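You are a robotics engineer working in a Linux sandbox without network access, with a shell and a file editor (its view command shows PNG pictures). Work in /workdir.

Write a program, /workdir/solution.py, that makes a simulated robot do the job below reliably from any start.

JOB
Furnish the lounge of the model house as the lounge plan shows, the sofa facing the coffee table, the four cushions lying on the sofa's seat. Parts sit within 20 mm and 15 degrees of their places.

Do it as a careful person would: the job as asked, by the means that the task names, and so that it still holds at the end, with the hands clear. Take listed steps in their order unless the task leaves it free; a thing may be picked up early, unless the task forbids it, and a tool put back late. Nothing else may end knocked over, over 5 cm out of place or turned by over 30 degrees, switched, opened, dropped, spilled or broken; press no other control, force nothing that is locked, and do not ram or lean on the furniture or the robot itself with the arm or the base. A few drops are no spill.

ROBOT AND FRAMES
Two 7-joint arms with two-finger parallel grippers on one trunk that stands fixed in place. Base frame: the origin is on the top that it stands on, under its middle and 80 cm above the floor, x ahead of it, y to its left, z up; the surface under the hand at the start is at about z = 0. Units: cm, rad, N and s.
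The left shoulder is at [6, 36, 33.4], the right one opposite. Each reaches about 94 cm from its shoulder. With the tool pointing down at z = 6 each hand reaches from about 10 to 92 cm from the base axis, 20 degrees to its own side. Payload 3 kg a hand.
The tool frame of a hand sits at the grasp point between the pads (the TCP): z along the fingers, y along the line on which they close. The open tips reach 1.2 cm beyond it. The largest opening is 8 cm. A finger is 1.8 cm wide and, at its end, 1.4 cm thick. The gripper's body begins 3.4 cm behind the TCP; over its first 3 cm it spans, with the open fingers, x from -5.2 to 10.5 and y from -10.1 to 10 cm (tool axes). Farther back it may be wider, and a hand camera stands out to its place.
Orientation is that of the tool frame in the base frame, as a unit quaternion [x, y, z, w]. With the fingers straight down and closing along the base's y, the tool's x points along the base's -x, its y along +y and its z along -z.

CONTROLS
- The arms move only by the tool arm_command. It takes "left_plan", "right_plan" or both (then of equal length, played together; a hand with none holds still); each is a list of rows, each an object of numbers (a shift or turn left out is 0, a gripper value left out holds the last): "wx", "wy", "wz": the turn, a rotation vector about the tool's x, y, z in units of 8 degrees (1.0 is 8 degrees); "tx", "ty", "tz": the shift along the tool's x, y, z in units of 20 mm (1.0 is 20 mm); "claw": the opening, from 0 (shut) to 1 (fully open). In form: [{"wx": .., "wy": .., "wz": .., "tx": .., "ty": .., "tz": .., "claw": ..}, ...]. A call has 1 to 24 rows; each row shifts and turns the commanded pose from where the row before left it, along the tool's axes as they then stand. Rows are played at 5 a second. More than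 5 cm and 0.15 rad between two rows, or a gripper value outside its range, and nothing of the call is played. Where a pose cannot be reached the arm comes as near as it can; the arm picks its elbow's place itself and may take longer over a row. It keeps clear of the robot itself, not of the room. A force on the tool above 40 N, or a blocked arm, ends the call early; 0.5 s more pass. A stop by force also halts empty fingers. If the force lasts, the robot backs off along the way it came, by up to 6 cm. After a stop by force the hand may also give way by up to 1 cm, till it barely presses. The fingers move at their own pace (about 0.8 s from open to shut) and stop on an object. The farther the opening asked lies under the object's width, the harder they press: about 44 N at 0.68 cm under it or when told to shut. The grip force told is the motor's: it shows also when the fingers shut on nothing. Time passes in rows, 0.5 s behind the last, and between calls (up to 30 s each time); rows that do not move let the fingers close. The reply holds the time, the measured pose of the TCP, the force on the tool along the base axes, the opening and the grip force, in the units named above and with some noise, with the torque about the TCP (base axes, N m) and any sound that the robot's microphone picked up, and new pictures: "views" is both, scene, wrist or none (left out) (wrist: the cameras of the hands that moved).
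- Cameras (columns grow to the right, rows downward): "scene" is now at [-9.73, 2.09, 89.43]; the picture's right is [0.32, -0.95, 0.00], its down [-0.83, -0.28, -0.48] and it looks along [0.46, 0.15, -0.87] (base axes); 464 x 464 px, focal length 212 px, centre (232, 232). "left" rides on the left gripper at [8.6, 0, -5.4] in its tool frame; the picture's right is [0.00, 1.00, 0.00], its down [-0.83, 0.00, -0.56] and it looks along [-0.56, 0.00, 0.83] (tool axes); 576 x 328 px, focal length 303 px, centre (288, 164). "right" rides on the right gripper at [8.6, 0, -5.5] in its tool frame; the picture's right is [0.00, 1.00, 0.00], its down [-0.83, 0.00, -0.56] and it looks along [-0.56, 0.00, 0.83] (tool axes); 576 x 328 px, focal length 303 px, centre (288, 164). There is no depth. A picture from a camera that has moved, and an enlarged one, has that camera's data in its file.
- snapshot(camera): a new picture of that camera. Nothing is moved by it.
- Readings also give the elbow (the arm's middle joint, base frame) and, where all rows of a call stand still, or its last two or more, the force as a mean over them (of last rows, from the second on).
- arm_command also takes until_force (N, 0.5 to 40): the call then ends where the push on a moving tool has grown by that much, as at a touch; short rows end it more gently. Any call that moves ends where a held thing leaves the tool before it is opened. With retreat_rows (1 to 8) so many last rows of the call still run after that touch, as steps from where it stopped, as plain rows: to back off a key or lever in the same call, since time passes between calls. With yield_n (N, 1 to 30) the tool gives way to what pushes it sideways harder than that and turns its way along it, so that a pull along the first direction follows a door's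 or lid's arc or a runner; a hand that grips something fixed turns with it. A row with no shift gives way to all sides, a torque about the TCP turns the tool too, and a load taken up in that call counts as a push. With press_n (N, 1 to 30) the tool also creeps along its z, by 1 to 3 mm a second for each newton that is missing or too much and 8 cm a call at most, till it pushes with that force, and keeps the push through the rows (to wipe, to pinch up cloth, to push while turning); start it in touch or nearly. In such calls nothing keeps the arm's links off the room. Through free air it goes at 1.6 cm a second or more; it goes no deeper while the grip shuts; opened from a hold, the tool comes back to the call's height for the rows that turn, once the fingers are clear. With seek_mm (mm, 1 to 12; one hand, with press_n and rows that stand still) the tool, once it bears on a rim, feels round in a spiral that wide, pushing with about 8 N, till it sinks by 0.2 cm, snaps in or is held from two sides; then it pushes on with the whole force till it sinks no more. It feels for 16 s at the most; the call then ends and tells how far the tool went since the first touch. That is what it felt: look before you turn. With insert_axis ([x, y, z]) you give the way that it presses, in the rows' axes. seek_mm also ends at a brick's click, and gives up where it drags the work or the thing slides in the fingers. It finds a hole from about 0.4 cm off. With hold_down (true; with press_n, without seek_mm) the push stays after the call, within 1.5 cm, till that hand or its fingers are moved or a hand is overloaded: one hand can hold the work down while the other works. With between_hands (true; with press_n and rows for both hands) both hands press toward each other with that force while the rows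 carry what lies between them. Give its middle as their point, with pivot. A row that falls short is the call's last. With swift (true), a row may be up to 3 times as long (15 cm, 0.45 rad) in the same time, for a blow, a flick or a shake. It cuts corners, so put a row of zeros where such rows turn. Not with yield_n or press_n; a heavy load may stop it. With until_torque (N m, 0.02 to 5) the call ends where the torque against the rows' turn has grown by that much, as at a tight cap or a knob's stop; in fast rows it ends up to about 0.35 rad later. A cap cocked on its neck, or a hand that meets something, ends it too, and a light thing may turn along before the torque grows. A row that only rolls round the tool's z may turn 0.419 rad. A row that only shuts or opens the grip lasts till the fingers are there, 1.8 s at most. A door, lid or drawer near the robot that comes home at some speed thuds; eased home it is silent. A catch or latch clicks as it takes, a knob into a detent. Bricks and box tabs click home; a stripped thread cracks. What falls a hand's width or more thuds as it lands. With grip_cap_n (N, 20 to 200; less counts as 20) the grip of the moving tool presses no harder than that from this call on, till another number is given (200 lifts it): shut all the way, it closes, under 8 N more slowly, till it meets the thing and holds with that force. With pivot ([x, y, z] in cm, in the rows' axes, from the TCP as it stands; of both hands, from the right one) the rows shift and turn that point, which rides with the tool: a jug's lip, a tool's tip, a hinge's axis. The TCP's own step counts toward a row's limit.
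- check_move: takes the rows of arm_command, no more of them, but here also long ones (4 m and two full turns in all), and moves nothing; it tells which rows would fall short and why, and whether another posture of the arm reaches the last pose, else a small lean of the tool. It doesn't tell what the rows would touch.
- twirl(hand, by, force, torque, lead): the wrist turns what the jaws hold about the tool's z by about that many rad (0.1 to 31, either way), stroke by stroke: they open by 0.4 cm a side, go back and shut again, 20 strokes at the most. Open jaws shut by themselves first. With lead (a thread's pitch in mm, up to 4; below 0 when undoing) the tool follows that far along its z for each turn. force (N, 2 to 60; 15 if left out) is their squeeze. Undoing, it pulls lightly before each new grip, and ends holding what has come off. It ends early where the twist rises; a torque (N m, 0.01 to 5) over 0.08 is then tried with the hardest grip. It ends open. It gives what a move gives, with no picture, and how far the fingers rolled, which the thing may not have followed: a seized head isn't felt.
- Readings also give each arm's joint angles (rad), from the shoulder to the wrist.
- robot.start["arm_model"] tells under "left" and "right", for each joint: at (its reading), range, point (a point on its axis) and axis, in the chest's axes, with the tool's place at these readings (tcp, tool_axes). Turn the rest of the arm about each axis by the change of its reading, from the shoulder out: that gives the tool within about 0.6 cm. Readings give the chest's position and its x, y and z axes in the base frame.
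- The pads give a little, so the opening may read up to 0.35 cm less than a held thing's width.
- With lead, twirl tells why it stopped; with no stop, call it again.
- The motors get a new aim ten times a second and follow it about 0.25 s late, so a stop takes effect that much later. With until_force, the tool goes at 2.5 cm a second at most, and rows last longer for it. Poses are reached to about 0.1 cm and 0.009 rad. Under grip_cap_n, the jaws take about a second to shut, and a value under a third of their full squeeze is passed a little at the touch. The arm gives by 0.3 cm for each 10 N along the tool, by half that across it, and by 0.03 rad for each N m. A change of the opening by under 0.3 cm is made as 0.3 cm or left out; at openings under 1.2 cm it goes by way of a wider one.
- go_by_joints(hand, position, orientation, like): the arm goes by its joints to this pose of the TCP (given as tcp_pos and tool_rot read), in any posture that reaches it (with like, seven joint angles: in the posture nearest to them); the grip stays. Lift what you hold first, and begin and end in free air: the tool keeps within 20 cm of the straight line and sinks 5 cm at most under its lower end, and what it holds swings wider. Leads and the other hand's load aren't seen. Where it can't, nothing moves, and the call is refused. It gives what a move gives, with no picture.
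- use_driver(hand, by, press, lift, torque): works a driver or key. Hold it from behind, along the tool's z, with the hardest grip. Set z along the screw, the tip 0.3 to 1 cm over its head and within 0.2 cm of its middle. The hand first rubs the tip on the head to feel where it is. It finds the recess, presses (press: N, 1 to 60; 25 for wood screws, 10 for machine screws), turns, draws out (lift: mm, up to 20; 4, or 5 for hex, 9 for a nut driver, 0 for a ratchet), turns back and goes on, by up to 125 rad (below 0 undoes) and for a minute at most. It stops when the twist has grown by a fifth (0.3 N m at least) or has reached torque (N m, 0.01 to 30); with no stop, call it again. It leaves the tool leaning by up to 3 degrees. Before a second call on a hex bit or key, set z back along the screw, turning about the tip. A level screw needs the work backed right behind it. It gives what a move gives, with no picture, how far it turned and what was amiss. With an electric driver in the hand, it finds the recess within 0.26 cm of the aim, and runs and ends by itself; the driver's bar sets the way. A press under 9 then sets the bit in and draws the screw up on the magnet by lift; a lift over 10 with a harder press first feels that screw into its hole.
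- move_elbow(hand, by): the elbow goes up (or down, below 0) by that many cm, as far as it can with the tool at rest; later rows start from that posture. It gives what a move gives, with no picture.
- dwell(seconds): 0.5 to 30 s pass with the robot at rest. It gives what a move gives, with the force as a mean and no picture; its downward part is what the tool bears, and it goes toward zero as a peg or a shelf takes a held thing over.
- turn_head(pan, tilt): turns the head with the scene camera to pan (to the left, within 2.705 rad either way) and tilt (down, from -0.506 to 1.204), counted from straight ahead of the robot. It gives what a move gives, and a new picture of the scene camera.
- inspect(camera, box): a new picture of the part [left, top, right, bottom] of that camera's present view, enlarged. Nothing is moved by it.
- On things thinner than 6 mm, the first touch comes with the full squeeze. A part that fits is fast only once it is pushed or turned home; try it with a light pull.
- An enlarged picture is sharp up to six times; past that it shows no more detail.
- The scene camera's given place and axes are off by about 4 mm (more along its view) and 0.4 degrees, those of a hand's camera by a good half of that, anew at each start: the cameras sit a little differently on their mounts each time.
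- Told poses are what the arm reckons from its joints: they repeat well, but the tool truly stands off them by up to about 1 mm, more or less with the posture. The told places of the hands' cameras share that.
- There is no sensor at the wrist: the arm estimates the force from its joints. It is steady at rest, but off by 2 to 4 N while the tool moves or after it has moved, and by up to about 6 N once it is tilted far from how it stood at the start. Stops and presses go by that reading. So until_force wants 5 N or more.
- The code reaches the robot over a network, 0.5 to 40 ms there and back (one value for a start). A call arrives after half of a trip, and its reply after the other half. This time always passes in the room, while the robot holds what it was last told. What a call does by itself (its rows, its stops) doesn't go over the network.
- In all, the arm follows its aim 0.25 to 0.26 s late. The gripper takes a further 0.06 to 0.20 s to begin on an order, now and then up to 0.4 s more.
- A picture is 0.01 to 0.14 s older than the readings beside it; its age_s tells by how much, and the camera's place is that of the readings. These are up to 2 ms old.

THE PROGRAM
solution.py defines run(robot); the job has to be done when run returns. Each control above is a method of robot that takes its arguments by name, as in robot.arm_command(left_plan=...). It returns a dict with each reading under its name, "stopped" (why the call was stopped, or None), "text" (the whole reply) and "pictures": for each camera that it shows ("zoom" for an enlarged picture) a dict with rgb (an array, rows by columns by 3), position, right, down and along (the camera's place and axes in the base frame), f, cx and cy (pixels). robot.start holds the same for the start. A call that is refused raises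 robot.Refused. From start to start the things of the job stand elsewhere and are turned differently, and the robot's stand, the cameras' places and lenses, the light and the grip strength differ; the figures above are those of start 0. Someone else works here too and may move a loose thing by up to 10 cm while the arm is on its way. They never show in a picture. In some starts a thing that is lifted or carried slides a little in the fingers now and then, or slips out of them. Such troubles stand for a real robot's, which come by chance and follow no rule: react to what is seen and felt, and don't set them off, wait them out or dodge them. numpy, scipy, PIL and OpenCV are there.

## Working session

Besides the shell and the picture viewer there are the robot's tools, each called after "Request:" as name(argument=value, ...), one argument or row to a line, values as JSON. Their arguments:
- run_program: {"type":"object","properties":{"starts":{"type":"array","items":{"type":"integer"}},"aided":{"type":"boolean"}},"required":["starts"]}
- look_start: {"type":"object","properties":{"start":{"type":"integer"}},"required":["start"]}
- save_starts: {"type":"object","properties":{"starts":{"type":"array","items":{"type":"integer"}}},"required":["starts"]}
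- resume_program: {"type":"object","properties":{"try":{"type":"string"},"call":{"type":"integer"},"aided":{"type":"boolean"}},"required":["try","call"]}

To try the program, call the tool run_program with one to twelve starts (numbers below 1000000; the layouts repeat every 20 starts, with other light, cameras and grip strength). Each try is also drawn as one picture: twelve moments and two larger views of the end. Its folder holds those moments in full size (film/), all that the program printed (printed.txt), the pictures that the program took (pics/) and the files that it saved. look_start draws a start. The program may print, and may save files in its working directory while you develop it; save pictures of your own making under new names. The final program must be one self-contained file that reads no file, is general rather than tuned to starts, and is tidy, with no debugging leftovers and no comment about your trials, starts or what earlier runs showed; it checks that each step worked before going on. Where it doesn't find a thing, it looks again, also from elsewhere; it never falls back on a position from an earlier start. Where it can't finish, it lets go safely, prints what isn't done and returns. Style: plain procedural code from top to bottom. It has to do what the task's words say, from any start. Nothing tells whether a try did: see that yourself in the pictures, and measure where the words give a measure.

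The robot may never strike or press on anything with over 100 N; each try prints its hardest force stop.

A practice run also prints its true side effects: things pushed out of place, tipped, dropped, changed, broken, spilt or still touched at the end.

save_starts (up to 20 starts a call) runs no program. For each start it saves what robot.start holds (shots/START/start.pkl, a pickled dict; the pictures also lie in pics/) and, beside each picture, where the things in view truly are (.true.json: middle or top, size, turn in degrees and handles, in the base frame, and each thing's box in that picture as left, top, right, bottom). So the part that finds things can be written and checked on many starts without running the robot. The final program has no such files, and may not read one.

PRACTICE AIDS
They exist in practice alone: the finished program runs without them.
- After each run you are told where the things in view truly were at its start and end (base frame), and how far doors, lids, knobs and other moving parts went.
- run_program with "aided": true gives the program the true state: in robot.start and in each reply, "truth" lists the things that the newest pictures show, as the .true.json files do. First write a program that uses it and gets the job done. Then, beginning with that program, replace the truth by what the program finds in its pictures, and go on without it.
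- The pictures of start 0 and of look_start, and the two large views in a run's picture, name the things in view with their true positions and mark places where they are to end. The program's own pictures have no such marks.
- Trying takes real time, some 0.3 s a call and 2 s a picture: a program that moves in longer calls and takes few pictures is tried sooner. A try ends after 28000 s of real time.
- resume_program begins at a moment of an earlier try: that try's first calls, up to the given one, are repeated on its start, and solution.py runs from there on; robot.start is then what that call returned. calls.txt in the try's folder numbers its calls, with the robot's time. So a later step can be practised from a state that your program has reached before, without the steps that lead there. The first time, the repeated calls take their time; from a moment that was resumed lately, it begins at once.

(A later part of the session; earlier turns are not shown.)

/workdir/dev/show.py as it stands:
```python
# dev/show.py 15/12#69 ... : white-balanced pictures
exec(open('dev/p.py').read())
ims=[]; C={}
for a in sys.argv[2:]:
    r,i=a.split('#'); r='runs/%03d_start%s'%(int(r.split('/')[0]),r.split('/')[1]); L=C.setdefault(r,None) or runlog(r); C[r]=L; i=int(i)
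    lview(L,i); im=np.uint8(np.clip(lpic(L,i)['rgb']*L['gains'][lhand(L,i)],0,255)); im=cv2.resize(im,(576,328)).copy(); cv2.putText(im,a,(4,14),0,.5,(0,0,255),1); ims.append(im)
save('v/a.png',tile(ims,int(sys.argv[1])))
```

```bash
cd /workdir && ls runs 2>/dev/null | tail -5; ls; cat dev/debug.py; cat dev/short.sh; cat dev/inject3.py; cat dev/trace.py
```

```text
052_start181
052_start189
052_start191
052_start194
052_start198
__pycache__
dev
pics
runs
shots
show_true.py
solution.py
src
start0
v


# ======== debug wrapper (practice only)
import pickle, time, functools
KN={'miniature grey sofa':SOFA,'miniature cushion':CUSHION,'miniature console table':CONSOLE,'miniature potted palm':PALM,'miniature floor lamp':LAMP,'miniature coffee table':COFFEE_TABLE}
LOG=[]; DB=SimpleNamespace(truth=[],calls=0,t0=time.time(),file=None,tag='',n=0,all={})
def say(*a): print('[%3d]'%DB.calls,*a,file=DB.file,flush=True)
def r2(v,n=2): return np.round(np.asarray(v,float),n).tolist()
class Proxy:
    def __init__(s,r): s.r=r; s.start=r.start; s.Refused=r.Refused
    def __getattr__(s,n):
        def f(**k):
            DB.calls+=1; out=getattr(s.r,n)(**k)
            if n in('snapshot','inspect'): DB.truth=out.get('truth') or []
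            if out.get('stopped'): say('   STOP',n,out['stopped'],'w',[out.get(h+'_gripper_width') for h in SIDE])
            snd=[l for l in out['text'].split('\n') if 'sound' in l or 'heard' in l]
            if snd: say('   SOUND',snd)
            if n=='check_move' and 'short' in out['text']: say('   CHECK',list(k)[0],len(list(k.values())[0]),'rows',out['text'][out['text'].find('('):][:110])
            if n=='go_by_joints' and abs(np.subtract(state.readings[k['hand']+'_joint angles'],k['like'])).max()>.9: say('   BYJOINTS',k['hand'],state.readings[k['hand']+'_tcp_pos'],state.readings[k['hand']+'_joint angles'])
            return out
        return f
def terr(kind,P):
    if P is None: return 'none'
    c=[t for t in DB.truth if KN.get(t['name']) is kind]
    if not c: return 'at %s (no truth)'%r2(P[:3,3],1)
    t=min(c,key=lambda t:np.linalg.norm(np.array(t['centre'])-P[:3,3]))
    return 'err %s yaw %.0f lean %.0f/%s'%(','.join('%.2f'%x for x in place(P,[(0,0,t['size'][2]/2)])[0]-t['centre']),wrap(yaw_of(P)-t['yaw']-90,360/kind.symmetry),lean_of(P),t['tilt'])
def hook(name,after,before=None):
    f=globals()[name]
    def g(*a,**k):
        if before: before(*a,**k)
        out=f(*a,**k)
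        try: after(out,*a,**k)
        except Exception as e: say('DEBUGERR',name,repr(e))
        return out
    globals()[name]=g
def _mv(out,picture,camera,hidden):
    p=dict(picture); p['rgb']=cv2.imencode('.png',p['rgb'])[1]; out.id=len(LOG)
    LOG.append(dict(picture=p,shift=camera.shift,hidden=hidden,truth=DB.truth,call=DB.calls,readings={k:v for k,v in state.readings.items() if k not in('pictures','truth')},tag=DB.tag))
hook('make_view',_mv)
EV=[]
def tag(t): return lambda *a,**k: setattr(DB,'tag',t+' '+' '.join(x.name for x in a if hasattr(x,'name')))
hook('calibrate',lambda o,h: say('calib',h,r2(state.cameras[h].shift),state.cameras[h].sure),tag('calib'))
hook('fix_house',lambda _,o: say('house',r2(o[:3,3]),r2(yaw_of(o))))
hook('scan',lambda o,t,zoom=1,yaw=0,slant=0:(say(' scan',r2(t,1),round(zoom,1),yaw,'views',[v.id for v in o]),EV.append(('scan',[v.id for v in o],t,zoom,state.clutter.astype(np.float32)))),tag('scan'))
def _se(o,kind,views,spots,count,hd):
    nm=[k for k,v in KN.items() if v is kind][0][10:]
    if o and o[0][1]>kind.least-.06 or len(spots)<2000: say('   search'+' PERCHED'*bool(hd>0),nm,'; '.join('%.2f %s'%(s,terr(kind,p))+(' tint %.2f'%blueness(p,views) if kind is CUSHION else '') if i<count and s>kind.least-.06 else '%.2f'%s for i,(p,s) in enumerate([x for x in o if kind is not CUSHION or len(spots)<2000 or lean_of(x[0])<45][:count+1])))
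hook('search',_se)
def _rf(o,*a,**k): DB.last=o
hook('refine',_rf)
hook('glance',lambda o,h,part,e:(say('  glance',part.name,'#%d'%(len(LOG)-1),'%.2f'%DB.last[1],terr(part.kind,DB.last[0]),'' if o is not None else 'REJECTED'),EV.append(('glance',len(LOG)-1,part.name,e))),tag('glance'))
hook('check_house',lambda o: say('HOUSE CHECK %.2f'%DB.last[1],r2(DB.last[0][:3,3]),r2(yaw_of(DB.last[0])),'was',r2(state.house[:3,3]),r2(yaw_of(state.house))))
DB.pm=[]
hook('plan_moves',lambda o,*a,**k: DB.pm.append(min(m.cost for m in o) if o else 999))
def _pm(o,part,limit,aside=False):
    o=o and (o.hand+' ASKEW'*bool(abs(o.cost-DB.pm[-1])<1e-6 and part.kind.span),o.grasp,o.release)
    say(' plan'+' ASIDE'*aside,part.name,'direct/via',r2(DB.pm[-3 if part.kind.span else -2:],1),*((o[0],'pick',r2(o[1][:3,3],1),'yaw %.0f lean %.0f'%(yaw_of(o[1]),180-lean_of(o[1])),'drop',r2(o[2][:3,3],1),'yaw %.0f lean %.0f'%(yaw_of(o[2]),180-lean_of(o[2]))) if o else ['NONE']))
hook('choose_move',_pm)
hook('follow',lambda o,h,poses,*a,**k: o or state.readings['stopped'] or say('   FELL SHORT',h,r2(tool(h)[:3,3],1),'of',r2(poses[-1][:3,3],1),'elbows',state.readings['left_elbow'],state.readings['right_elbow'],'q',state.readings[h+'_joint angles'],[l for l in state.readings['text'].split('\n') if 'short' in l or 'reach' in l]))
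hook('lower',lambda o,h,t: say('  lower stop %.2f'%o,'F',state.readings[h+'_contact_force']))
hook('pick',lambda o,part,h,*a: say('  pick','ok' if o is not None else 'FAILED','w',opening(h)))
hook('park',lambda o,h: abs(np.subtract(state.readings[h+'_joint angles'],PARKED_JOINTS)).max()>.1 and say('  PARKED ODD',h,state.readings[h+'_joint angles']))
hook('carry',lambda o,part,h,*a: say('  carry',o,'w',opening(h),'at',r2(tool(h)[:3,3],1)))
hook('make_move',lambda o,part,*a: say('MOVED',part.name,in_place(part),'t=%.0f clock %.0f'%(time.time()-DB.t0,state.readings['clock'])))
_run=run
def run(robot):
    DB.file=open('log.txt','w')
    try:
        _run(Proxy(robot))
    finally:
        pickle.dump(dict(views=LOG,events=EV,house=getattr(state,'house',None)),open('log.pkl','wb'))
        import resource; say('END t=%.0f cpu=%.0f rss=%d'%(time.time()-DB.t0,time.process_time(),resource.getrusage(0).ru_maxrss/1024))
#!/bin/bash
# only what went wrong in a run
grep -a "STOP\|FAILED\|REJECTED\|NONE\|SOUND\|FELL\|BYJOINTS\|CHECK\|MOVED.*False\|carry False\|END" $1/log.txt | grep -v "as much as was asked" | sed 's/ the commanded pose.*//; s/arm_command stopped in //' | cut -c1-${W:-150} | head -${N:-25}

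# ======== practice only: drop parts on the way
_carry=carry; DROP=['lamp','coffee table','front grey cushion','console','palm','palm']
def carry(part,hand,hold,target):
    if part.name not in DROP or distance(target,aim(part))>1: return _carry(part,hand,hold,target)
    rng=np.random.default_rng(int(abs(tool(hand)[0,3]*100)))
    path=route(hand,tool(hand),target@hold,part,hold)
    k=max(2,int(len(path)*rng.uniform(.1,.9)))
    DROP.remove(part.name); rise(hand,1.2,.5); follow(hand,path[:k],2.0)
    rows=[r for r,_ in rows_along(tool(hand),path[min(k,len(path)-1):k+2],2.0,4.2)][:3]
    for r in rows: r['claw']=min(1,(part.kind.width+.8)/8)
    state.readings=state.robot.arm_command(**{hand+'_plan':rows}); set_jaws(hand,0)
    say('  INJECTED DROP',part.name,'at',r2(tool(hand)[:3,3],1),'w',opening(hand))
    return False
# dev/trace.py RUNDIR name : changes of a thing's true pose through a run
exec(open('dev/p.py').read())
L=runlog(sys.argv[1])
for nm in sys.argv[2:]:
  last=[]
  for i,e in enumerate(L['views']):
    for t in e['truth']:
        if nm in t['name'] and 'centre' in t:
            k=(tuple(t['centre']),t.get('yaw'),t.get('tilt'))
            if k not in last: print(nm,'#%d call %d'%(i,e['call']),e['tag'],*k); last.append(k)
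```

```bash
cd /workdir && grep -a "plan\|MOVED\|INJECT\|pick FAILED\|STOP" runs/052_start194/log.txt | grep -v "as much as was asked" | cut -c1-170 | head -120
```

```text
[ 76]  plan lamp direct/via [3.8, 3.8, 23.8] left pick [24.7, -26.9, 7.2] yaw 163 lean 0 drop [46.1, 5.0, 8.4] yaw -135 lean 0
[ 96] MOVED lamp False t=467 clock 208
[111]  plan lamp direct/via [0.8, 3.7, 23.7] right pick [45.9, 5.1, 8.4] yaw 91 lean 0 drop [54.3, 9.2, 8.4] yaw 90 lean 0
[124]   INJECTED DROP lamp at [54.2, 9.2, 10.6] w 0.0
[129] MOVED lamp False t=515 clock 262
[140]  plan lamp direct/via [107.8, 10.5, 15.5] right pick [49.4, 7.2, 2.6] yaw -172 lean 6 drop [41.3, 10.3, 2.6] yaw 143 lean 6
[160] MOVED lamp False t=578 clock 324
[172]  plan lamp direct/via [6.0, 11.7, 16.5] right pick [41.6, 10.3, 2.8] yaw 143 lean 42 drop [38.3, 12.6, 8.4] yaw 135 lean 48
[192] MOVED lamp False t=644 clock 388
[210]  plan sofa direct/via [0.8, 3.8] right pick [30.0, 28.1, 3.1] yaw 90 lean 0 drop [44.0, 15.7, 3.1] yaw 0 lean 0
[232] MOVED sofa True t=709 clock 463
[246]  plan coffee table direct/via [0.8, 4.0, 24.0] left pick [36.1, -21.5, 2.0] yaw -3 lean 0 drop [44.0, 24.1, 3.2] yaw 0 lean 0
[260]   INJECTED DROP coffee table at [41.2, -7.6, 7.3] w 0.0
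[265] MOVED coffee table False t=747 clock 514
[280]  plan coffee table direct/via [3.1, 6.1, 26.0] left pick [43.0, -9.1, 3.2] yaw -2 lean 0 drop [46.0, 24.2, 3.2] yaw 0 lean 0
[302] MOVED coffee table True t=799 clock 570
[319]  plan back blue cushion direct/via [8.8, 11.8, 16.8] left pick [29.6, -21.1, 1.2] yaw -81 lean 0 drop [50.0, 17.5, 4.5] yaw 1 lean 0
[340] MOVED back blue cushion True t=851 clock 636
[350]  plan back grey cushion direct/via [10.5, 13.4, 16.4] NONE
[370]  plan front grey cushion direct/via [6.5, 9.7, 9.9] left pick [25.1, -15.0, 1.4] yaw -122 lean 12 drop [42.2, 16.9, 4.7] yaw -89 lean 12
[383]   INJECTED DROP front grey cushion at [33.9, -12.1, 6.7] w 0.0
[388] MOVED front grey cushion False t=915 clock 710
[399]  plan front grey cushion direct/via [19.7, 22.6, 23.5] left pick [32.3, -7.8, 2.7] yaw -70 lean 24 drop [42.2, 16.9, 4.8] yaw -89 lean 24
[402]   pick FAILED w 7.99
[402] MOVED front grey cushion False t=931 clock 725
[413]  plan front grey cushion direct/via [19.7, 22.6, 23.5] left pick [32.3, -7.8, 2.7] yaw -70 lean 24 drop [42.2, 16.9, 4.8] yaw -89 lean 24
[434] MOVED front grey cushion True t=982 clock 774
[445]  plan front blue cushion direct/via [9.1, 11.9, 16.9] left pick [19.5, -14.8, 1.2] yaw -150 lean 0 drop [38.4, 17.4, 4.5] yaw -179 lean 0
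[467] MOVED front blue cushion False t=1035 clock 830
[486]  plan front blue cushion direct/via [8.7, 11.7, 16.7] right pick [46.1, 4.9, 2.4] yaw -180 lean 0 drop [38.4, 17.4, 4.5] yaw -179 lean 0
[508] MOVED front blue cushion False t=1094 clock 911
[520]  plan front blue cushion direct/via [8.5, 11.5, 16.2] right pick [46.5, 4.9, 2.4] yaw 91 lean 0 drop [38.4, 17.4, 4.5] yaw -179 lean 0
[541] MOVED front blue cushion False t=1138 clock 966
[553]  plan front blue cushion direct/via [8.3, 11.3, 16.3] right pick [46.2, 4.7, 2.4] yaw 135 lean 0 drop [38.4, 17.4, 4.5] yaw -179 lean 0
[574] MOVED front blue cushion False t=1181 clock 1020
[586]  plan console direct/via [3.8, 8.6] right pick [40.1, -13.3, 3.6] yaw 16 lean 0 drop [49.1, 9.9, 4.8] yaw 1 lean 0
[599]   INJECTED DROP console at [46.2, -2.9, 7.2] w 0.0
[604] MOVED console False t=1223 clock 1065
[615]  plan console direct/via [3.3, 6.5] right pick [43.8, -7.2, 4.8] yaw 16 lean 0 drop [49.1, 9.9, 4.8] yaw 1 lean 0
[635] MOVED console True t=1263 clock 1109
[649]  plan palm direct/via [1.6, 4.6, 24.6] left pick [38.5, -29.3, 1.4] yaw -30 lean 0 drop [47.8, 10.0, 6.2] yaw -105 lean 0
[662]   INJECTED DROP palm at [42.0, -14.5, 5.0] w 0.0
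[667] MOVED palm False t=1306 clock 1161
[678]  plan palm direct/via [6.1, 11.8, 15.0] left pick [42.1, -16.0, 1.7] yaw -165 lean 45 drop [39.3, -20.4, 1.5] yaw -90 lean 17
[700] MOVED palm False t=1381 clock 1227
[714]  plan palm direct/via [23.6, 10.4, 15.0] NONE
[767]  plan lamp direct/via [224.6, 141.7, 23.6] right ASKEW pick [40.0, 6.7, 2.5] yaw 99 lean 5 drop [19.8, 5.6, 1.4] yaw -126 lean 5
[788] MOVED lamp False t=1567 clock 1374
[809]  plan lamp direct/via [13.2, 36.0, 249.4] right pick [21.4, 7.8, 1.5] yaw 53 lean 43 drop [41.5, -3.4, 8.4] yaw 135 lean 48
[830] MOVED lamp False t=1667 clock 1470
[845]  plan lamp direct/via [1.9, 3.8, 23.8] right pick [41.2, -3.1, 8.4] yaw -151 lean 0 drop [54.3, 9.2, 8.4] yaw 60 lean 0
[866] MOVED lamp False t=1741 clock 1547
[886]  plan sofa direct/via [227.1, 332.0] NONE
[1120]  plan sofa direct/via [106.0, 107.0] NONE
[1131]  plan ASIDE lamp direct/via [0.5, 3.5, 23.8] left pick [54.2, 9.3, 8.4] yaw -82 lean 0 drop [43.0, 9.9, 8.4] yaw -90 lean 0
[1150] MOVED lamp False t=2216 clock 1936
[1170]  plan ASIDE sofa direct/via [223.3, 327.7] NONE
[1181]  plan ASIDE coffee table direct/via [119.7, 122.7, 24.8] left ASKEW pick [43.9, 24.3, 3.2] yaw -89 lean 0 drop [33.0, 8.9, 3.2] yaw -44 lean 0
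[1201] MOVED coffee table False t=2287 clock 2004
[1221]  plan ASIDE sofa direct/via [102.5, 207.0] NONE
[1231]  plan coffee table direct/via [120.2, 123.2, 144.9] NONE
[1242]  plan ASIDE lamp direct/via [0.0, 3.1, 23.0] left pick [42.7, 10.2, 8.4] yaw -26 lean 0 drop [43.0, 9.9, 8.4] yaw -30 lean 0
[1261] MOVED lamp False t=2394 clock 2092
[1272]  plan ASIDE lamp direct/via [0.1, 3.1, 23.1] left pick [43.1, 10.0, 8.4] yaw -36 lean 0 drop [43.0, 9.9, 8.4] yaw -30 lean 0
[1291] MOVED lamp False t=2452 clock 2144
[1302]  plan ASIDE lamp direct/via [0.0, 3.1, 23.0] left pick [43.0, 10.0, 8.4] yaw -17 lean 0 drop [43.0, 9.9, 8.4] yaw -15 lean 0
[1321] MOVED lamp False t=2512 clock 2198
[1395]  plan lamp direct/via [0.8, 3.8, 23.8] right pick [43.1, 9.9, 8.4] yaw 90 lean 1 drop [54.3, 9.2, 8.4] yaw 90 lean 0
[1399]   pick FAILED w 7.97
[1399] MOVED lamp False t=2587 clock 2275
[1410]  plan lamp direct/via [0.3, 3.3, 23.3] right pick [43.2, 9.9, 8.4] yaw 89 lean 0 drop [54.3, 9.2, 8.4] yaw 90 lean 0
[1429] MOVED lamp True t=2631 clock 2322
[1439]  plan sofa direct/via [100.7, 203.7] NONE
[1453]  plan ASIDE lamp direct/via [0.6, 3.7, 23.2] left pick [54.4, 9.2, 8.4] yaw -86 lean 0 drop [43.0, 9.9, 8.4] yaw -90 lean 0
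[1477] MOVED lamp False t=2717 clock 2424
[1497]  plan ASIDE sofa direct/via [102.5, 207.0] NONE
[1511]  plan ASIDE back blue cushion direct/via [15.0, 12.9, 52.6] right pick [49.5, 18.3, 4.5] yaw -10 lean 0 drop [42.7, -3.3, 2.4] yaw 35 lean 0
[1535] MOVED back blue cushion False t=2797 clock 2525
[1556]  plan ASIDE sofa direct/via [3.1, 7.4] right pick [40.1, 18.4, 3.1] yaw 169 lean 0 drop [43.2, 23.8, 3.1] yaw 135 lean 0
[1577] MOVED sofa False t=2860 clock 2592
[1602]  plan coffee table direct/via [222.1, 226.1, 262.6] NONE
[1616]  plan ASIDE lamp direct/via [0.0, 3.1, 23.0] right pick [43.2, 10.0, 8.4] yaw 58 lean 0 drop [43.0, 10.9, 8.4] yaw 60 lean 0
[1636] MOVED lamp False t=2950 clock 2695
[1647]  plan ASIDE lamp direct/via [0.0, 3.0, 23.0] right pick [43.0, 10.8, 8.4] yaw 62 lean 0 drop [43.0, 10.9, 8.4] yaw 60 lean 0
[1666] MOVED lamp False t=3013 clock 2753
[1677]  plan ASIDE lamp direct/via [0.0, 3.1, 23.0] right pick [43.1, 10.8, 8.4] yaw 54 lean 0 drop [38.0, 15.9, 8.4] yaw 60 lean 0
[1696] MOVED lamp False t=3071 clock 2809
[1721]  plan ASIDE coffee table direct/via [3.7, 8.6, 396.3] left pick [33.9, 8.9, 3.2] yaw -121 lean 12 drop [39.3, 8.2, 3.2] yaw -135 lean 12
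[1742] MOVED coffee table False t=3121 clock 2869
[1797]  plan lamp direct/via [0.8, 4.3, 24.3] right pick [38.0, 15.8, 8.4] yaw 90 lean 0 drop [54.3, 9.2, 8.4] yaw 90 lean 0
[1817] MOVED lamp True t=3200 clock 2960
[1828]  plan sofa direct/via [4.9, 105.2] right pick [46.2, 20.8, 3.1] yaw 135 lean 12 drop [44.0, 15.7, 3.1] yaw -180 lean 12
[1849] MOVED sofa True t=3251 clock 3013
[1860]  plan coffee table direct/via [103.2, 108.1, 263.6] NONE
[1871]  plan back blue cushion direct/via [9.3, 12.6, 17.3] right pick [43.3, -3.6, 2.4] yaw 126 lean 0 drop [49.5, 17.2, 4.5] yaw -0 lean 0
[1892] MOVED back blue cushion True t=3314 clock 3080
[1912]  plan back grey cushion direct/via [7.8, 11.0, 15.8] left pick [20.6, -21.5, 1.2] yaw -147 lean 0 drop [46.2, 17.2, 4.5] yaw -0 lean 0
[1933] MOVED back grey cushion True t=3382 clock 3160
[1977]  plan front blue cushion direct/via [9.3, 13.1, 15.9] right pick [46.5, 3.4, 2.4] yaw 39 lean 0 drop [38.9, 17.3, 4.5] yaw -0 lean 0
[1989]   pick FAILED w 7.99
[1989] MOVED front blue cushion False t=3451 clock 3224
[2000]  plan front blue cushion direct/via [10.0, 14.0, 15.4] right pick [45.8, 2.7, 2.4] yaw 38 lean 0 drop [37.9, 17.3, 4.5] yaw -0 lean 0
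[2019] MOVED front blue cushion True t=3498 clock 3267
[2050]  plan console direct/via [64.3, 72.4] right pick [43.3, 8.8, 5.0] yaw 87 lean 54 drop [42.0, 3.0, 4.0] yaw -0 lean 36
[2073] MOVED console False t=3601 clock 3355
[2091]  plan console direct/via [261.1, 48.2] left pick [42.1, -9.2, 3.8] yaw -180 lean 37 drop [37.8, 1.3, 4.0] yaw 45 lean 37
[2117] MOVED console False t=3696 clock 3454
[2128]  plan console direct/via [31.5, 37.7] left pick [44.9, -8.8, 3.9] yaw 46 lean 45 drop [39.8, -7.4, 3.5] yaw -45 lean 42
[2150] MOVED console False t=3755 clock 3514
[2160]  plan console direct/via [103.0, 106.0] NONE
[2174]  plan ASIDE lamp direct/via [0.9, 4.0, 23.8] right pick [54.4, 9.2, 8.4] yaw 91 lean 1 drop [52.1, 6.0, 8.4] yaw 90 lean 0
[2195] MOVED lamp False t=3836 clock 3592
[2216]  plan ASIDE console direct/via [0.0, 3.0] right pick [43.2, -2.1, 4.8] yaw 44 lean 0 drop [43.1, -2.1, 4.8] yaw 45 lean 0
[2236] MOVED console False t=3884 clock 3644
[2247]  plan ASIDE console direct/via [0.0, 3.0] right pick [43.1, -2.2, 4.8] yaw 45 lean 0 drop [43.1, -2.1, 4.8] yaw 45 lean 0
[2267] MOVED console False t=3921 clock 3686
[2278]  plan ASIDE console direct/via [0.0, 3.0] right pick [43.2, -2.1, 4.8] yaw 45 lean 0 drop [43.1, -2.1, 4.8] yaw 45 lean 0
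[2298] MOVED console False t=3961 clock 3730
[2361]  plan lamp direct/via [0.2, 3.2, 23.2] right pick [52.2, 5.8, 8.4] yaw 90 lean 1 drop [54.3, 9.2, 8.4] yaw 90 lean 0
[2380] MOVED lamp True t=4058 clock 3827
```

```bash
cd /workdir && grep -a "plan\|MOVED\|INJECT\|pick FAILED\|STOP" runs/052_start191/log.txt | grep -v "as much as was asked" | cut -c1-170 | tail -75
```

```text
[633]  plan console direct/via [149.1, 140.3] NONE
[707]  plan coffee table direct/via [3.0, 8.3, 402.0] right pick [42.2, 13.7, 4.2] yaw 95 lean 30 drop [34.9, 9.0, 2.0] yaw 90 lean 12
[721]   pick FAILED w 7.97
[721] MOVED coffee table False t=1388 clock 1102
[916]  plan front blue cushion direct/via [109.1, 14.2, 17.5] right pick [15.2, 17.8, 1.2] yaw 177 lean 0 drop [33.6, 11.3, 1.2] yaw 135 lean 0
[936] MOVED front blue cushion False t=1759 clock 1401
[952]  plan front blue cushion direct/via [6.8, 10.0, 15.0] left pick [34.1, 10.8, 1.4] yaw -45 lean 12 drop [33.1, 47.1, 4.7] yaw -0 lean 12
[973] MOVED front blue cushion True t=1811 clock 1465
[984]  plan console direct/via [11.1, 19.9] left pick [17.0, 13.8, 3.8] yaw -99 lean 54 drop [43.2, 26.6, 4.0] yaw 45 lean 36
[1000]    STOP arm_command stopped in row 10 (left hand): the force on the tool passed its limit at 40 N (the readings are from after the stop); the commanded pose is now
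[1007] MOVED console False t=1875 clock 1529
[1021]  plan console direct/via [258.2, 36.9] left pick [42.9, 26.4, 3.8] yaw -135 lean 36 drop [34.7, 35.3, 4.0] yaw 45 lean 36
[1045] MOVED console False t=1943 clock 1608
[1086]  plan console direct/via [17.4, 30.5] left pick [41.4, 25.2, 3.9] yaw 44 lean 34 drop [35.8, 25.6, 3.4] yaw -45 lean 54
[1108] MOVED console False t=2041 clock 1694
[1119]  plan console direct/via [6.6, 11.9] left pick [39.3, 30.5, 4.8] yaw 44 lean 0 drop [38.8, 39.4, 4.8] yaw -0 lean 0
[1132]   INJECTED DROP console at [42.6, 33.8, 7.4] w 0.03
[1137] MOVED console False t=2076 clock 1740
[1191]  plan coffee table direct/via [4.6, 7.7, 31.0] left pick [32.7, 0.6, 1.2] yaw -124 lean 0 drop [37.9, 54.2, 4.1] yaw -0 lean 0
[1214] MOVED coffee table False t=2187 clock 1851
[1396]  plan console direct/via [5.2, 8.5] left pick [43.8, 31.7, 4.8] yaw 2 lean 0 drop [38.9, 39.4, 4.8] yaw -0 lean 0
[1416] MOVED console True t=2531 clock 2149
[1427]  plan palm direct/via [3.8, 4.9, 24.9] left pick [25.7, 9.4, 1.4] yaw -37 lean 0 drop [42.4, 39.5, 6.2] yaw -106 lean 0
[1439]   INJECTED DROP palm at [37.4, 18.9, 7.2] w 0.0
[1444] MOVED palm False t=2567 clock 2195
[1458]  plan palm direct/via [8.9, 11.3, 25.7] left pick [36.0, 15.3, 1.3] yaw 39 lean 0 drop [42.4, 39.5, 6.2] yaw 38 lean 0
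[1468]   pick FAILED w 8.0
[1468] MOVED palm False t=2598 clock 2235
[1482]  plan palm direct/via [17.6, 17.2, 25.6] right pick [36.0, 15.3, 1.4] yaw -141 lean 0 drop [34.9, -2.0, 1.4] yaw 173 lean 0
[1494]   pick FAILED w 7.95
[1494] MOVED palm False t=2636 clock 2284
[1506]  plan palm direct/via [124.9, 127.1, 24.8] right ASKEW pick [36.0, 15.3, 1.4] yaw 180 lean 0 drop [33.9, 7.0, 1.4] yaw 133 lean 0
[1526] MOVED palm False t=2682 clock 2341
[1561]  plan coffee table direct/via [19.9, 24.3, 41.7] left pick [38.2, 54.1, 1.6] yaw 0 lean 0 drop [37.9, 54.2, 3.2] yaw -0 lean 0
[1573]   pick FAILED w 8.0
[1573] MOVED coffee table False t=2737 clock 2409
[1604]  plan coffee table direct/via [18.5, 21.2, 40.4] left pick [39.3, 54.1, 1.7] yaw 0 lean 0 drop [38.9, 54.2, 3.2] yaw -0 lean 0
[1624] MOVED coffee table False t=2801 clock 2478
[1635]  plan coffee table direct/via [23.7, 26.4, 42.6] left pick [39.3, 54.1, 1.6] yaw 0 lean 0 drop [38.9, 54.2, 3.2] yaw -0 lean 0
[1643]    STOP arm_command stopped in row 3 (left hand): the force on the tool passed its limit at 40 N (the readings are from after the stop); the commanded pose is now 
[1647]   pick FAILED w 8.0
[1647] MOVED coffee table False t=2831 clock 2513
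[1658]  plan coffee table direct/via [21.0, 23.4, 41.0] left pick [40.3, 54.1, 1.6] yaw -0 lean 0 drop [39.9, 54.2, 3.2] yaw -0 lean 0
[1670]   pick FAILED w 8.0
[1670] MOVED coffee table False t=2858 clock 2548
[1681]  plan palm direct/via [10.7, 11.7, 15.8] left pick [33.0, 7.2, 1.5] yaw -62 lean 27 drop [34.4, -1.6, 1.6] yaw -135 lean 48
[1684]   pick FAILED w 8.0
[1684] MOVED palm False t=2896 clock 2580
[1695]  plan palm direct/via [10.7, 11.5, 15.7] left pick [33.0, 7.2, 1.5] yaw -66 lean 27 drop [34.4, -1.6, 1.6] yaw -135 lean 48
[1705]   pick FAILED w 8.0
[1705] MOVED palm False t=2942 clock 2623
[1719]  plan palm direct/via [16.4, 13.1, 14.3] right pick [33.1, 7.2, 1.3] yaw 117 lean 3 drop [33.8, 5.4, 1.3] yaw -153 lean 3
[1740] MOVED palm False t=3016 clock 2701
[1760]  plan palm direct/via [7.4, 10.5, 14.3] left pick [34.0, 5.6, 1.5] yaw 22 lean 27 drop [34.4, -1.6, 1.6] yaw -135 lean 48
[1782] MOVED palm False t=3101 clock 2798
[1869]  plan palm direct/via [2.0, 4.9, 24.6] left pick [34.2, -1.3, 1.4] yaw -140 lean 0 drop [42.4, 39.4, 6.2] yaw 74 lean 0
[1883]   INJECTED DROP palm at [39.6, 10.9, 7.1] w 0.0
[1888] MOVED palm False t=3238 clock 2945
[1987]  plan palm direct/via [137.3, 11.4, 14.6] left pick [38.9, 3.0, 1.4] yaw -174 lean 6 drop [35.0, -2.1, 1.4] yaw -39 lean 6
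[1991]   pick FAILED w 7.95
[1991] MOVED palm False t=3368 clock 3061
[2003]  plan palm direct/via [137.7, 11.2, 14.4] left pick [38.8, 3.0, 1.4] yaw 5 lean 6 drop [35.0, -1.9, 1.4] yaw -85 lean 6
[2023] MOVED palm False t=3446 clock 3126
[2034]  plan palm direct/via [13.7, 9.3, 13.5] left pick [34.7, -1.9, 1.3] yaw -113 lean 6 drop [31.0, -3.9, 1.3] yaw -113 lean 6
[2054] MOVED palm False t=3521 clock 3184
[2138]  plan palm direct/via [6.3, 10.1, 14.3] left pick [30.8, -3.9, 1.6] yaw -173 lean 22 drop [34.2, 8.3, 1.5] yaw -135 lean 41
[2158] MOVED palm False t=3688 clock 3333
[2170]  plan palm direct/via [151.5, 9.1, 13.7] left pick [33.7, 8.5, 1.3] yaw -140 lean 3 drop [36.2, -1.1, 1.3] yaw 175 lean 3
[2174]   pick FAILED w 8.0
[2174] MOVED palm False t=3734 clock 3369
[2186]  plan palm direct/via [142.3, 11.9, 15.8] left pick [33.7, 8.5, 1.4] yaw 37 lean 9 drop [32.9, 4.2, 1.4] yaw -143 lean 9
[2207] MOVED palm False t=3811 clock 3440
[2222]  plan palm direct/via [8.4, 15.1, 15.5] left pick [32.9, 4.1, 1.5] yaw 37 lean 27 drop [34.4, -1.6, 1.6] yaw -135 lean 48
[2225]   pick FAILED w 8.0
[2225] MOVED palm False t=3860 clock 3486
```

```bash
cd /workdir && awk -F'[][]' '{n=$2+0; if (n>=440 && n<=580) print}' runs/052_start194/log.txt | cut -c1-190
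```

```text
[444]  scan [19.6, -14.8, 0.6] 2.0 0 views [90, 91, 92, 93]
[444]    search cushion 0.93 err -0.07,0.01,0.00 yaw 0 lean 0/0 tint 0.17; 0.53 err 0.40,-0.58,0.65 yaw -13 lean 90/0 tint 0.16; 0.53 err 0.40,-0.58,0.65 yaw -13 lean 90/0 tint -0.01; 0.47; 
[445]  plan front blue cushion direct/via [9.1, 11.9, 16.9] left pick [19.5, -14.8, 1.2] yaw -150 lean 0 drop [38.4, 17.4, 4.5] yaw -179 lean 0
[449]   glance front blue cushion #94 0.92 err 0.00,-0.22,-0.00 yaw -0 lean 0/0 
[453]   lower stop 0.09 F [1.6, -0.6, 1.1]
[454]   pick ok w 1.9
[457]   carry True w 1.9 at [38.3, 17.6, 7.9]
[459]    STOP arm_command stopped in row 9 (left hand): the force on the tool changed by as much as was asked; the commanded pose now lies on the row's line, as far along as the tool got w [
[459]   lower stop 1.59 F [0.9, 0.5, 1.0]
[461]   carry True w 1.9 at [46.0, 4.9, 4.1]
[462]    STOP arm_command stopped in row 9 (left hand): the force on the tool changed by as much as was asked; the commanded pose now lies on the row's line, as far along as the tool got w [
[462]   lower stop 1.52 F [1.8, 0.6, 1.6]
[467] MOVED front blue cushion False t=1035 clock 830
[472]    BYJOINTS left [32.1, 61.96, 60.05] [-2.463, 0.925, 2.445, 1.815, -0.609, 2.037, 0.429]
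[482]  scan [46.1, 4.9, 1.8] 2.0 0 views [95, 96, 97, 98]
[482]    search cushion 0.94 err -0.02,0.01,0.00 yaw 0 lean 0/0 tint 0.20; 0.56 err -0.30,-0.72,0.65 yaw 11 lean 90/0 tint 0.18; 0.53 err 0.11,0.80,0.65 yaw 3 lean 90/0 tint 0.22; 0.47; 0.45
[486]  plan front blue cushion direct/via [8.7, 11.7, 16.7] right pick [46.1, 4.9, 2.4] yaw -180 lean 0 drop [38.4, 17.4, 4.5] yaw -179 lean 0
[491]   glance front blue cushion #99 0.93 err -0.28,0.06,0.00 yaw -1 lean 0/0 
[495]   lower stop 0.02 F [0.4, -0.2, 1.1]
[496]   pick ok w 1.9
[498]   carry True w 1.9 at [38.4, 17.3, 7.8]
[500]    STOP arm_command stopped in row 10 (right hand): the force on the tool changed by as much as was asked; the commanded pose now lies on the row's line, as far along as the tool got w
[500]   lower stop 1.61 F [-0.2, 0.3, -0.3]
[502]   carry True w 1.9 at [46.2, 5.0, 3.9]
[503]    STOP arm_command stopped in row 9 (right hand): the force on the tool changed by as much as was asked; the commanded pose now lies on the row's line, as far along as the tool got w 
[503]   lower stop 1.51 F [0.8, 0.7, 0.5]
[508] MOVED front blue cushion False t=1094 clock 911
[519]  scan [46.1, 5.0, 1.8] 2.0 0 views [100, 101, 102, 103]
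[519]    search cushion 0.94 err 0.09,-0.05,0.00 yaw -0 lean 0/0 tint 0.21; 0.56 err -0.17,-0.78,0.65 yaw 11 lean 90/0 tint 0.18; 0.56 err -0.16,-0.77,0.65 yaw 12 lean 90/0 tint -0.08; 0.54 
[520]  plan front blue cushion direct/via [8.5, 11.5, 16.2] right pick [46.5, 4.9, 2.4] yaw 91 lean 0 drop [38.4, 17.4, 4.5] yaw -179 lean 0
[523]   glance front blue cushion #104 0.88 err -0.03,0.25,0.00 yaw -0 lean 0/0 
[527]   lower stop 0.04 F [0.9, -0.3, -0.2]
[528]   pick ok w 1.92
[531]   carry True w 1.9 at [38.4, 17.5, 7.8]
[533]    STOP arm_command stopped in row 9 (right hand): the force on the tool changed by as much as was asked; the commanded pose now lies on the row's line, as far along as the tool got w 
[533]   lower stop 1.60 F [0.3, -0.4, 0.6]
[535]   carry True w 1.9 at [46.0, 4.9, 3.9]
[536]    STOP arm_command stopped in row 9 (right hand): the force on the tool changed by as much as was asked; the commanded pose now lies on the row's line, as far along as the tool got w 
[536]   lower stop 1.48 F [0.4, -0.4, 1.3]
[541] MOVED front blue cushion False t=1138 clock 966
[552]  scan [46.1, 4.9, 1.8] 2.0 0 views [105, 106, 107, 108]
[552]    search cushion 0.93 err 0.04,-0.10,0.00 yaw -0 lean 0/0 tint 0.21; 0.53 err -0.63,-0.54,0.65 yaw 12 lean 90/0 tint 0.19; 0.53 err -0.62,-0.54,0.65 yaw 12 lean 90/0 tint 0.19; 0.52; 
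[553]  plan front blue cushion direct/via [8.3, 11.3, 16.3] right pick [46.2, 4.7, 2.4] yaw 135 lean 0 drop [38.4, 17.4, 4.5] yaw -179 lean 0
[557]   glance front blue cushion #109 0.89 err -0.18,0.11,0.00 yaw -2 lean 0/0 
[561]   lower stop 0.09 F [0.8, -1.0, 0.8]
[562]   pick ok w 1.9
[564]   carry True w 1.9 at [38.4, 17.4, 8.0]
[566]    STOP arm_command stopped in row 10 (right hand): the force on the tool changed by as much as was asked; the commanded pose now lies on the row's line, as far along as the tool got w
[566]   lower stop 1.55 F [1.0, 0.1, 0.8]
[568]   carry True w 1.9 at [46.1, 5.0, 4.0]
[569]    STOP arm_command stopped in row 9 (right hand): the force on the tool changed by as much as was asked; the commanded pose now lies on the row's line, as far along as the tool got w 
[569]   lower stop 1.49 F [-0.4, 0.8, -0.5]
[574] MOVED front blue cushion False t=1181 clock 1020
```

```bash
cd /workdir && cat dev/p.py; python3 dev/trace.py 052_start194 sofa | head -20; python3 dev/trace.py 052_start194 lamp | head -12;  python3 dev/trace.py 052_start194 coffee | head
```

```text
import sys,time; sys.path.insert(0,'dev')
from u import *
for f in sorted(glob.glob('src/*.py')): exec(compile(open(f).read(),f,'exec'))
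state.random=np.random.default_rng(0)
MOUNT=np.eye(4); MOUNT[:3,:3]=np.array([[0,1,0],[-.8277,0,-.5612],[-.5612,0,.8277]]).T; MOUNT[:3,3]=[8.6,0,-5.47]
def tool_of(c):
    T=np.eye(4); T[:3,:3]=np.array([c['right'],c['down'],c['along']]).T; T[:3,3]=c['position']; return T@np.linalg.inv(MOUNT)
def fing(c,w=8): return [place(tool_of(c),corners(np.add(b,(-.1,.1)*3))) for b in finger_solids(w)]
def draw(im,v,model,T,sc=1):
    for col,w,S in model:
        for p in project(v,place(T,S[:,:3])):
            cv2.circle(im,tuple(np.int32(((p+.5)*sc-.5)*16)),16,(255,0,255) if col is None else (0,255,255) if w>0 else (0,0,255),-1,cv2.LINE_AA,4)
KN={'miniature grey sofa':SOFA,'miniature cushion':CUSHION,'miniature console table':CONSOLE,'miniature potted palm':PALM,'miniature floor lamp':LAMP,'miniature coffee table':COFFEE_TABLE}
KK=dict(sofa=SOFA,cushion=CUSHION,console=CONSOLE,palm=PALM,lamp=LAMP,coffee=COFFEE_TABLE)
def tpose(t): return pose([t['centre'][0],t['centre'][1],t['centre'][2]-t['size'][2]/2],t['yaw']+90)
def views_of(s,names):
    D=data(s); F=pickle.load(open('dev/fc.pkl','rb'))
    return [make_view(D[n][0],F[s],fing(D[n][0])) for n in names.split()]
def runlog(d): return pickle.load(open(d+'/log.pkl','rb'))
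def lpic(L,i): return dict(L['views'][i]['picture'],rgb=cv2.imdecode(L['views'][i]['picture']['rgb'],1))
def lhand(L,i):
    e=L['views'][i]; return min(SIDE,key=lambda h:np.linalg.norm(np.subtract(e['readings'][h+'_tcp_pos'],e['picture']['position'])))
def lview(L,i):
    e=L['views'][i]
    if 'gains' not in L: L['gains']={lhand(L,k):white_balance(lpic(L,k)) for k in (0,1)}
    return make_view(lpic(L,i),SimpleNamespace(shift=e['shift'],gains=L['gains'][lhand(L,i)]),e['hidden'])
def ltruth(L,ids):
    T=[]
    for i in ids[::-1]:
        for t in L['views'][i]['truth']:
            if 'size' in t and not any(t['name']==o['name'] and np.linalg.norm(np.subtract(t['centre'],o['centre']))<0.4 for o in T): T.append(t)
    return T
def terr(kind,P,truth):
    c=[t for t in truth if KN.get(t['name']) is kind]
    if not c: return None
    t=min(c,key=lambda t:np.linalg.norm(np.array(t['centre'])-P[:3,3]))
    return np.array([*(place(P,[(0,0,t['size'][2]/2)])[0]-t['centre']),wrap(yaw_of(P)-t['yaw']-90,360/kind.symmetry),lean_of(P),t['tilt']])Traceback (most recent call last):
  File "/workdir/dev/trace.py", line 3, in <module>
    L=runlog(sys.argv[1])
  File "<string>", line 19, in runlog
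FileNotFoundError: [Errno 2] No such file or directory: '052_start194/log.pkl'
Traceback (most recent call last):
  File "/workdir/dev/trace.py", line 3, in <module>
    L=runlog(sys.argv[1])
  File "<string>", line 19, in runlog
FileNotFoundError: [Errno 2] No such file or directory: '052_start194/log.pkl'
Traceback (most recent call last):
  File "/workdir/dev/trace.py", line 3, in <module>
    L=runlog(sys.argv[1])
  File "<string>", line 19, in runlog
FileNotFoundError: [Errno 2] No such file or directory: '052_start194/log.pkl'
```

```bash
cd /workdir && R=runs/052_start194; python3 dev/trace.py $R sofa | head -12; python3 dev/trace.py $R lamp | head -12;  python3 dev/trace.py $R coffee | head -8; grep -a "sofa" $R/log.txt | head -14 | cut -c1-160; python3 dev/show.py 2 52/194#95 52/194#100 52/194#89 52/194#88
```

```text
sofa #0 call 4 calib  (30.0, 28.0, 3.2) 0.0 0
sofa #52 call 232 glance sofa (44.0, 16.1, 3.5) -90.0 6
sofa #63 call 302 glance coffee table (44.0, 16.2, 3.5) -91.0 6
sofa #69 call 340 glance back blue cushion (43.9, 16.0, 3.5) -91.0 6
sofa #89 call 434 glance front grey cushion (44.0, 16.7, 3.2) -95.0 0
sofa #100 call 513 scan  (44.0, 16.8, 3.2) -95.0 0
sofa #157 call 788 glance lamp (44.0, 17.8, 3.2) -101.0 0
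sofa #384 call 1577 glance sofa (46.1, 20.9, 3.2) -135.0 0
sofa #448 call 1849 glance sofa (44.4, 15.8, 3.2) -90.0 0
lamp #0 call 4 calib  (24.5, -26.7, 4.2) -151.0 0
lamp #0 call 4 calib  (46.8, 84.8, 12.0) None None
lamp #24 call 69 scan  (24.1, -25.5, 0.3) None None
lamp #29 call 96 glance lamp (45.9, 5.1, 5.4) -88.0 0
lamp #29 call 96 glance lamp (44.6, 5.3, 1.5) None None
lamp #35 call 133 scan  (52.3, 7.7, 2.3) -82.0 90
lamp #35 call 133 scan  (56.0, 9.1, 1.5) None None
lamp #40 call 160 glance lamp (43.9, 8.4, 2.3) -128.0 90
lamp #46 call 192 glance lamp (38.0, 12.7, 5.4) -170.0 0
lamp #52 call 232 glance sofa (37.9, 12.6, 5.4) -173.0 0
lamp #63 call 302 glance coffee table (37.8, 12.7, 5.4) -174.0 0
lamp #69 call 340 glance back blue cushion (37.8, 12.6, 5.4) -174.0 0
coffee #0 call 4 calib  (36.0, -21.5, 1.1) -93.0 0
coffee #58 call 269 scan  (41.0, -9.0, 2.3) -92.0 0
coffee #63 call 302 glance coffee table (43.9, 24.2, 2.3) -90.0 0
coffee #285 call 1201 glance coffee table (33.1, 9.0, 2.6) -45.0 5
coffee #303 call 1261 glance lamp (33.6, 9.3, 2.3) -41.0 0
coffee #315 call 1321 glance lamp (33.6, 9.3, 2.3) -40.0 0
coffee #350 call 1429 glance lamp (34.4, 9.8, 2.3) -31.0 0
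coffee #420 call 1742 glance coffee table (40.1, 8.9, 2.3) -45.0 0
[ 65]    search grey sofa 0.87 err 0.05,0.16,-0.05 yaw 0 lean 0/0; 0.61
[206]    search grey sofa 0.90 err 0.00,0.09,-0.05 yaw 0 lean 0/0; 0.63
[210]  plan sofa direct/via [0.8, 3.8] right pick [30.0, 28.1, 3.1] yaw 90 lean 0 drop [44.0, 15.7, 3.1] yaw 0 lean 0
[214]   glance sofa #51 0.76 err -0.01,-0.01,-0.05 yaw -0 lean 0/0 
[232]   glance sofa #52 0.74 err 0.28,-0.02,-0.35 yaw 1 lean 1/6 
[232] MOVED sofa True t=709 clock 463
[735]    search grey sofa 0.88 err -0.04,0.10,-0.05 yaw -0 lean 0/0; 0.61
[746]    search grey sofa 0.88 err 0.08,-0.10,-0.05 yaw -0 lean 0/0; 0.81
[886]    search grey sofa 0.88 err 0.03,-0.11,-0.05 yaw 0 lean 0/0; 0.64
[886]  plan sofa direct/via [227.1, 332.0] NONE
[907]    search grey sofa 0.88 err -0.09,0.07,-0.05 yaw -0 lean 0/0; 0.67
[918]    search grey sofa 0.87 err 0.04,-0.14,-0.05 yaw -0 lean 0/0; 0.73
[1120]    search grey sofa 0.88 err -0.09,-0.05,-0.05 yaw 0 lean 0/0; 0.73
[1120]  plan sofa direct/via [106.0, 107.0] NONE
```

View /workdir/v/a.png

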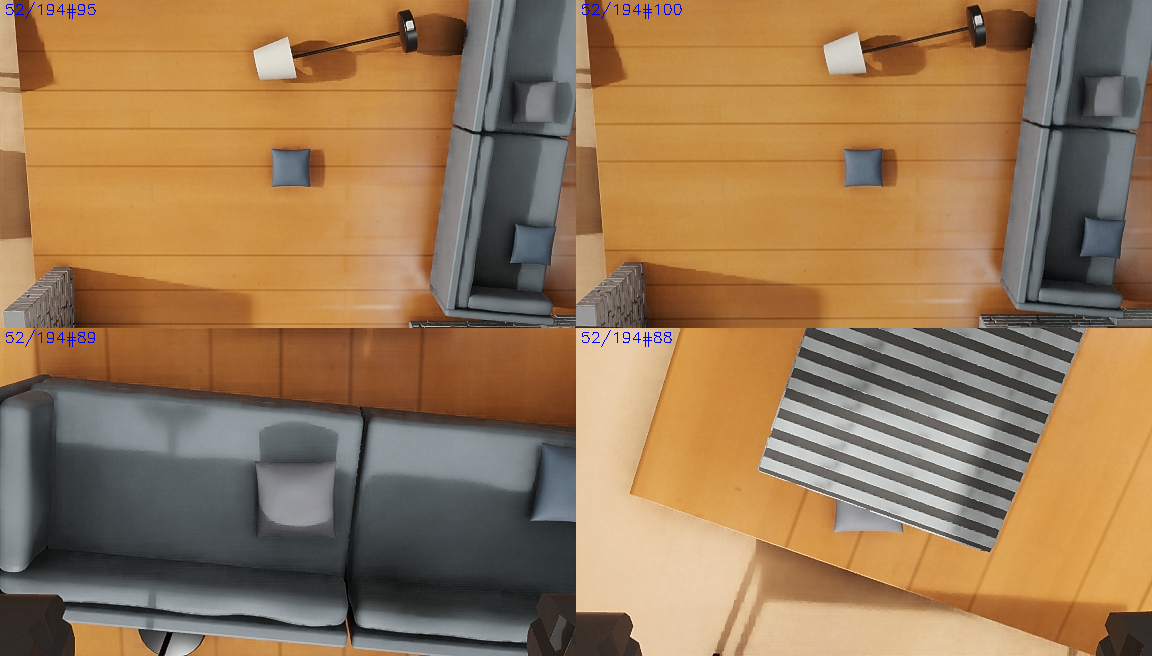

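```bash
cd /workdir && R=runs/052_start191; python3 dev/trace.py $R coffee | head -20; grep -a "coffee" $R/log.txt | head -40 | cut -c1-170
```

```text
coffee #0 call 4 calib  (35.0, 5.5, 1.1) -80.0 0
coffee #335 call 1214 glance coffee table (39.2, 54.2, 2.3) 90.0 180
coffee #457 call 1624 glance coffee table (39.3, 54.2, 2.3) 90.0 180
[ 22]    search coffee table 0.65 err 6.80,7.53,1.23 yaw 81 lean 27/0; 0.62
[ 32]    search coffee table 0.91 err -0.20,0.06,-0.05 yaw -1 lean 0/0; 0.73
[ 42]    search coffee table 0.91 err -0.17,0.01,-0.05 yaw -1 lean 0/0; 0.71
[ 62]    search coffee table 0.79 err 16.50,62.54,3.01 yaw -15 lean 50/0; 0.77
[195]    search coffee table 0.95 err -0.16,0.02,-0.05 yaw -1 lean 0/0; 0.64
[196]  plan coffee table direct/via [2.9, 8.5, 29.5] left pick [33.9, 5.4, 2.0] yaw 9 lean 0 drop [37.9, 54.2, 3.2] yaw -0 lean 0
[199]   glance coffee table #51 0.90 err -0.10,-0.04,-0.05 yaw -1 lean 0/0 
[209]   INJECTED DROP coffee table at [41.9, 3.1, 8.8] w 0.0
[214] MOVED coffee table False t=632 clock 392
[224]    search coffee table 0.56 at [42.6, 6.7, 2.0] (no truth); 0.55
[224]    search PERCHED coffee table 0.54 at [40.8, 5.2, 3.4] (no truth); 0.54
[234]    search coffee table 0.61 at [42.2, 12.7, 1.0] (no truth); 0.60
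[244]    search coffee table 0.48; 0.44
[244]    search PERCHED coffee table 0.61 at [31.8, -0.7, -0.7] (no truth); 0.53
[258]    search coffee table 0.69 at [42.7, 4.8, 0.8] (no truth); 0.68
[268]    search coffee table 0.62 at [42.3, 12.5, 1.5] (no truth); 0.59
[268]    search PERCHED coffee table 0.66 at [42.4, 12.3, 2.6] (no truth); 0.58
[279]    search coffee table 0.66 at [41.9, 12.8, 1.1] (no truth); 0.63
[289]    search coffee table 0.59 at [41.1, 13.1, 1.7] (no truth); 0.59
[299]    search coffee table 0.64 at [41.0, 13.0, 1.6] (no truth); 0.60
[323]    search coffee table 0.79 at [51.1, 68.7, 3.0] (no truth); 0.78
[333]    search coffee table 0.32; 0.31
[333]    search PERCHED coffee table 0.39; 0.34
[344]    search coffee table 0.73 at [42.6, 12.8, 1.4] (no truth); 0.68
[354]    search coffee table 0.62 at [42.7, 6.6, 0.7] (no truth); 0.62
[364]    search coffee table 0.75 at [50.8, -1.0, 2.2] (no truth); 0.72
[374]    search coffee table 0.58 at [42.2, 13.0, 0.0] (no truth); 0.57
[384]    search coffee table 0.64 at [51.6, 68.3, 3.2] (no truth); 0.50
[394]    search coffee table 0.53; 0.52
[394]    search PERCHED coffee table 0.28; 0.25
[663]    search coffee table 0.58 at [41.4, 5.3, 1.3] (no truth); 0.49
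[663]    search PERCHED coffee table 0.58 at [41.4, 5.3, 1.3] (no truth); 0.50
[673]    search coffee table 0.63 at [31.8, -0.7, 0.6] (no truth); 0.63
[683]    search coffee table 0.54 at [42.5, 4.2, 1.0] (no truth); 0.54
[683]    search PERCHED coffee table 0.52; 0.50
[696]    search coffee table 0.68 at [42.4, 12.9, 0.9] (no truth); 0.67
[706]    search coffee table 0.66 at [42.4, 12.3, 2.7] (no truth); 0.59
[707]  plan coffee table direct/via [3.0, 8.3, 402.0] right pick [42.2, 13.7, 4.2] yaw 95 lean 30 drop [34.9, 9.0, 2.0] yaw 90 lean 12
[710]   glance coffee table #198 0.69 at [42.6, 12.3, 2.7] (no truth) 
[721] MOVED coffee table False t=1388 clock 1102
```

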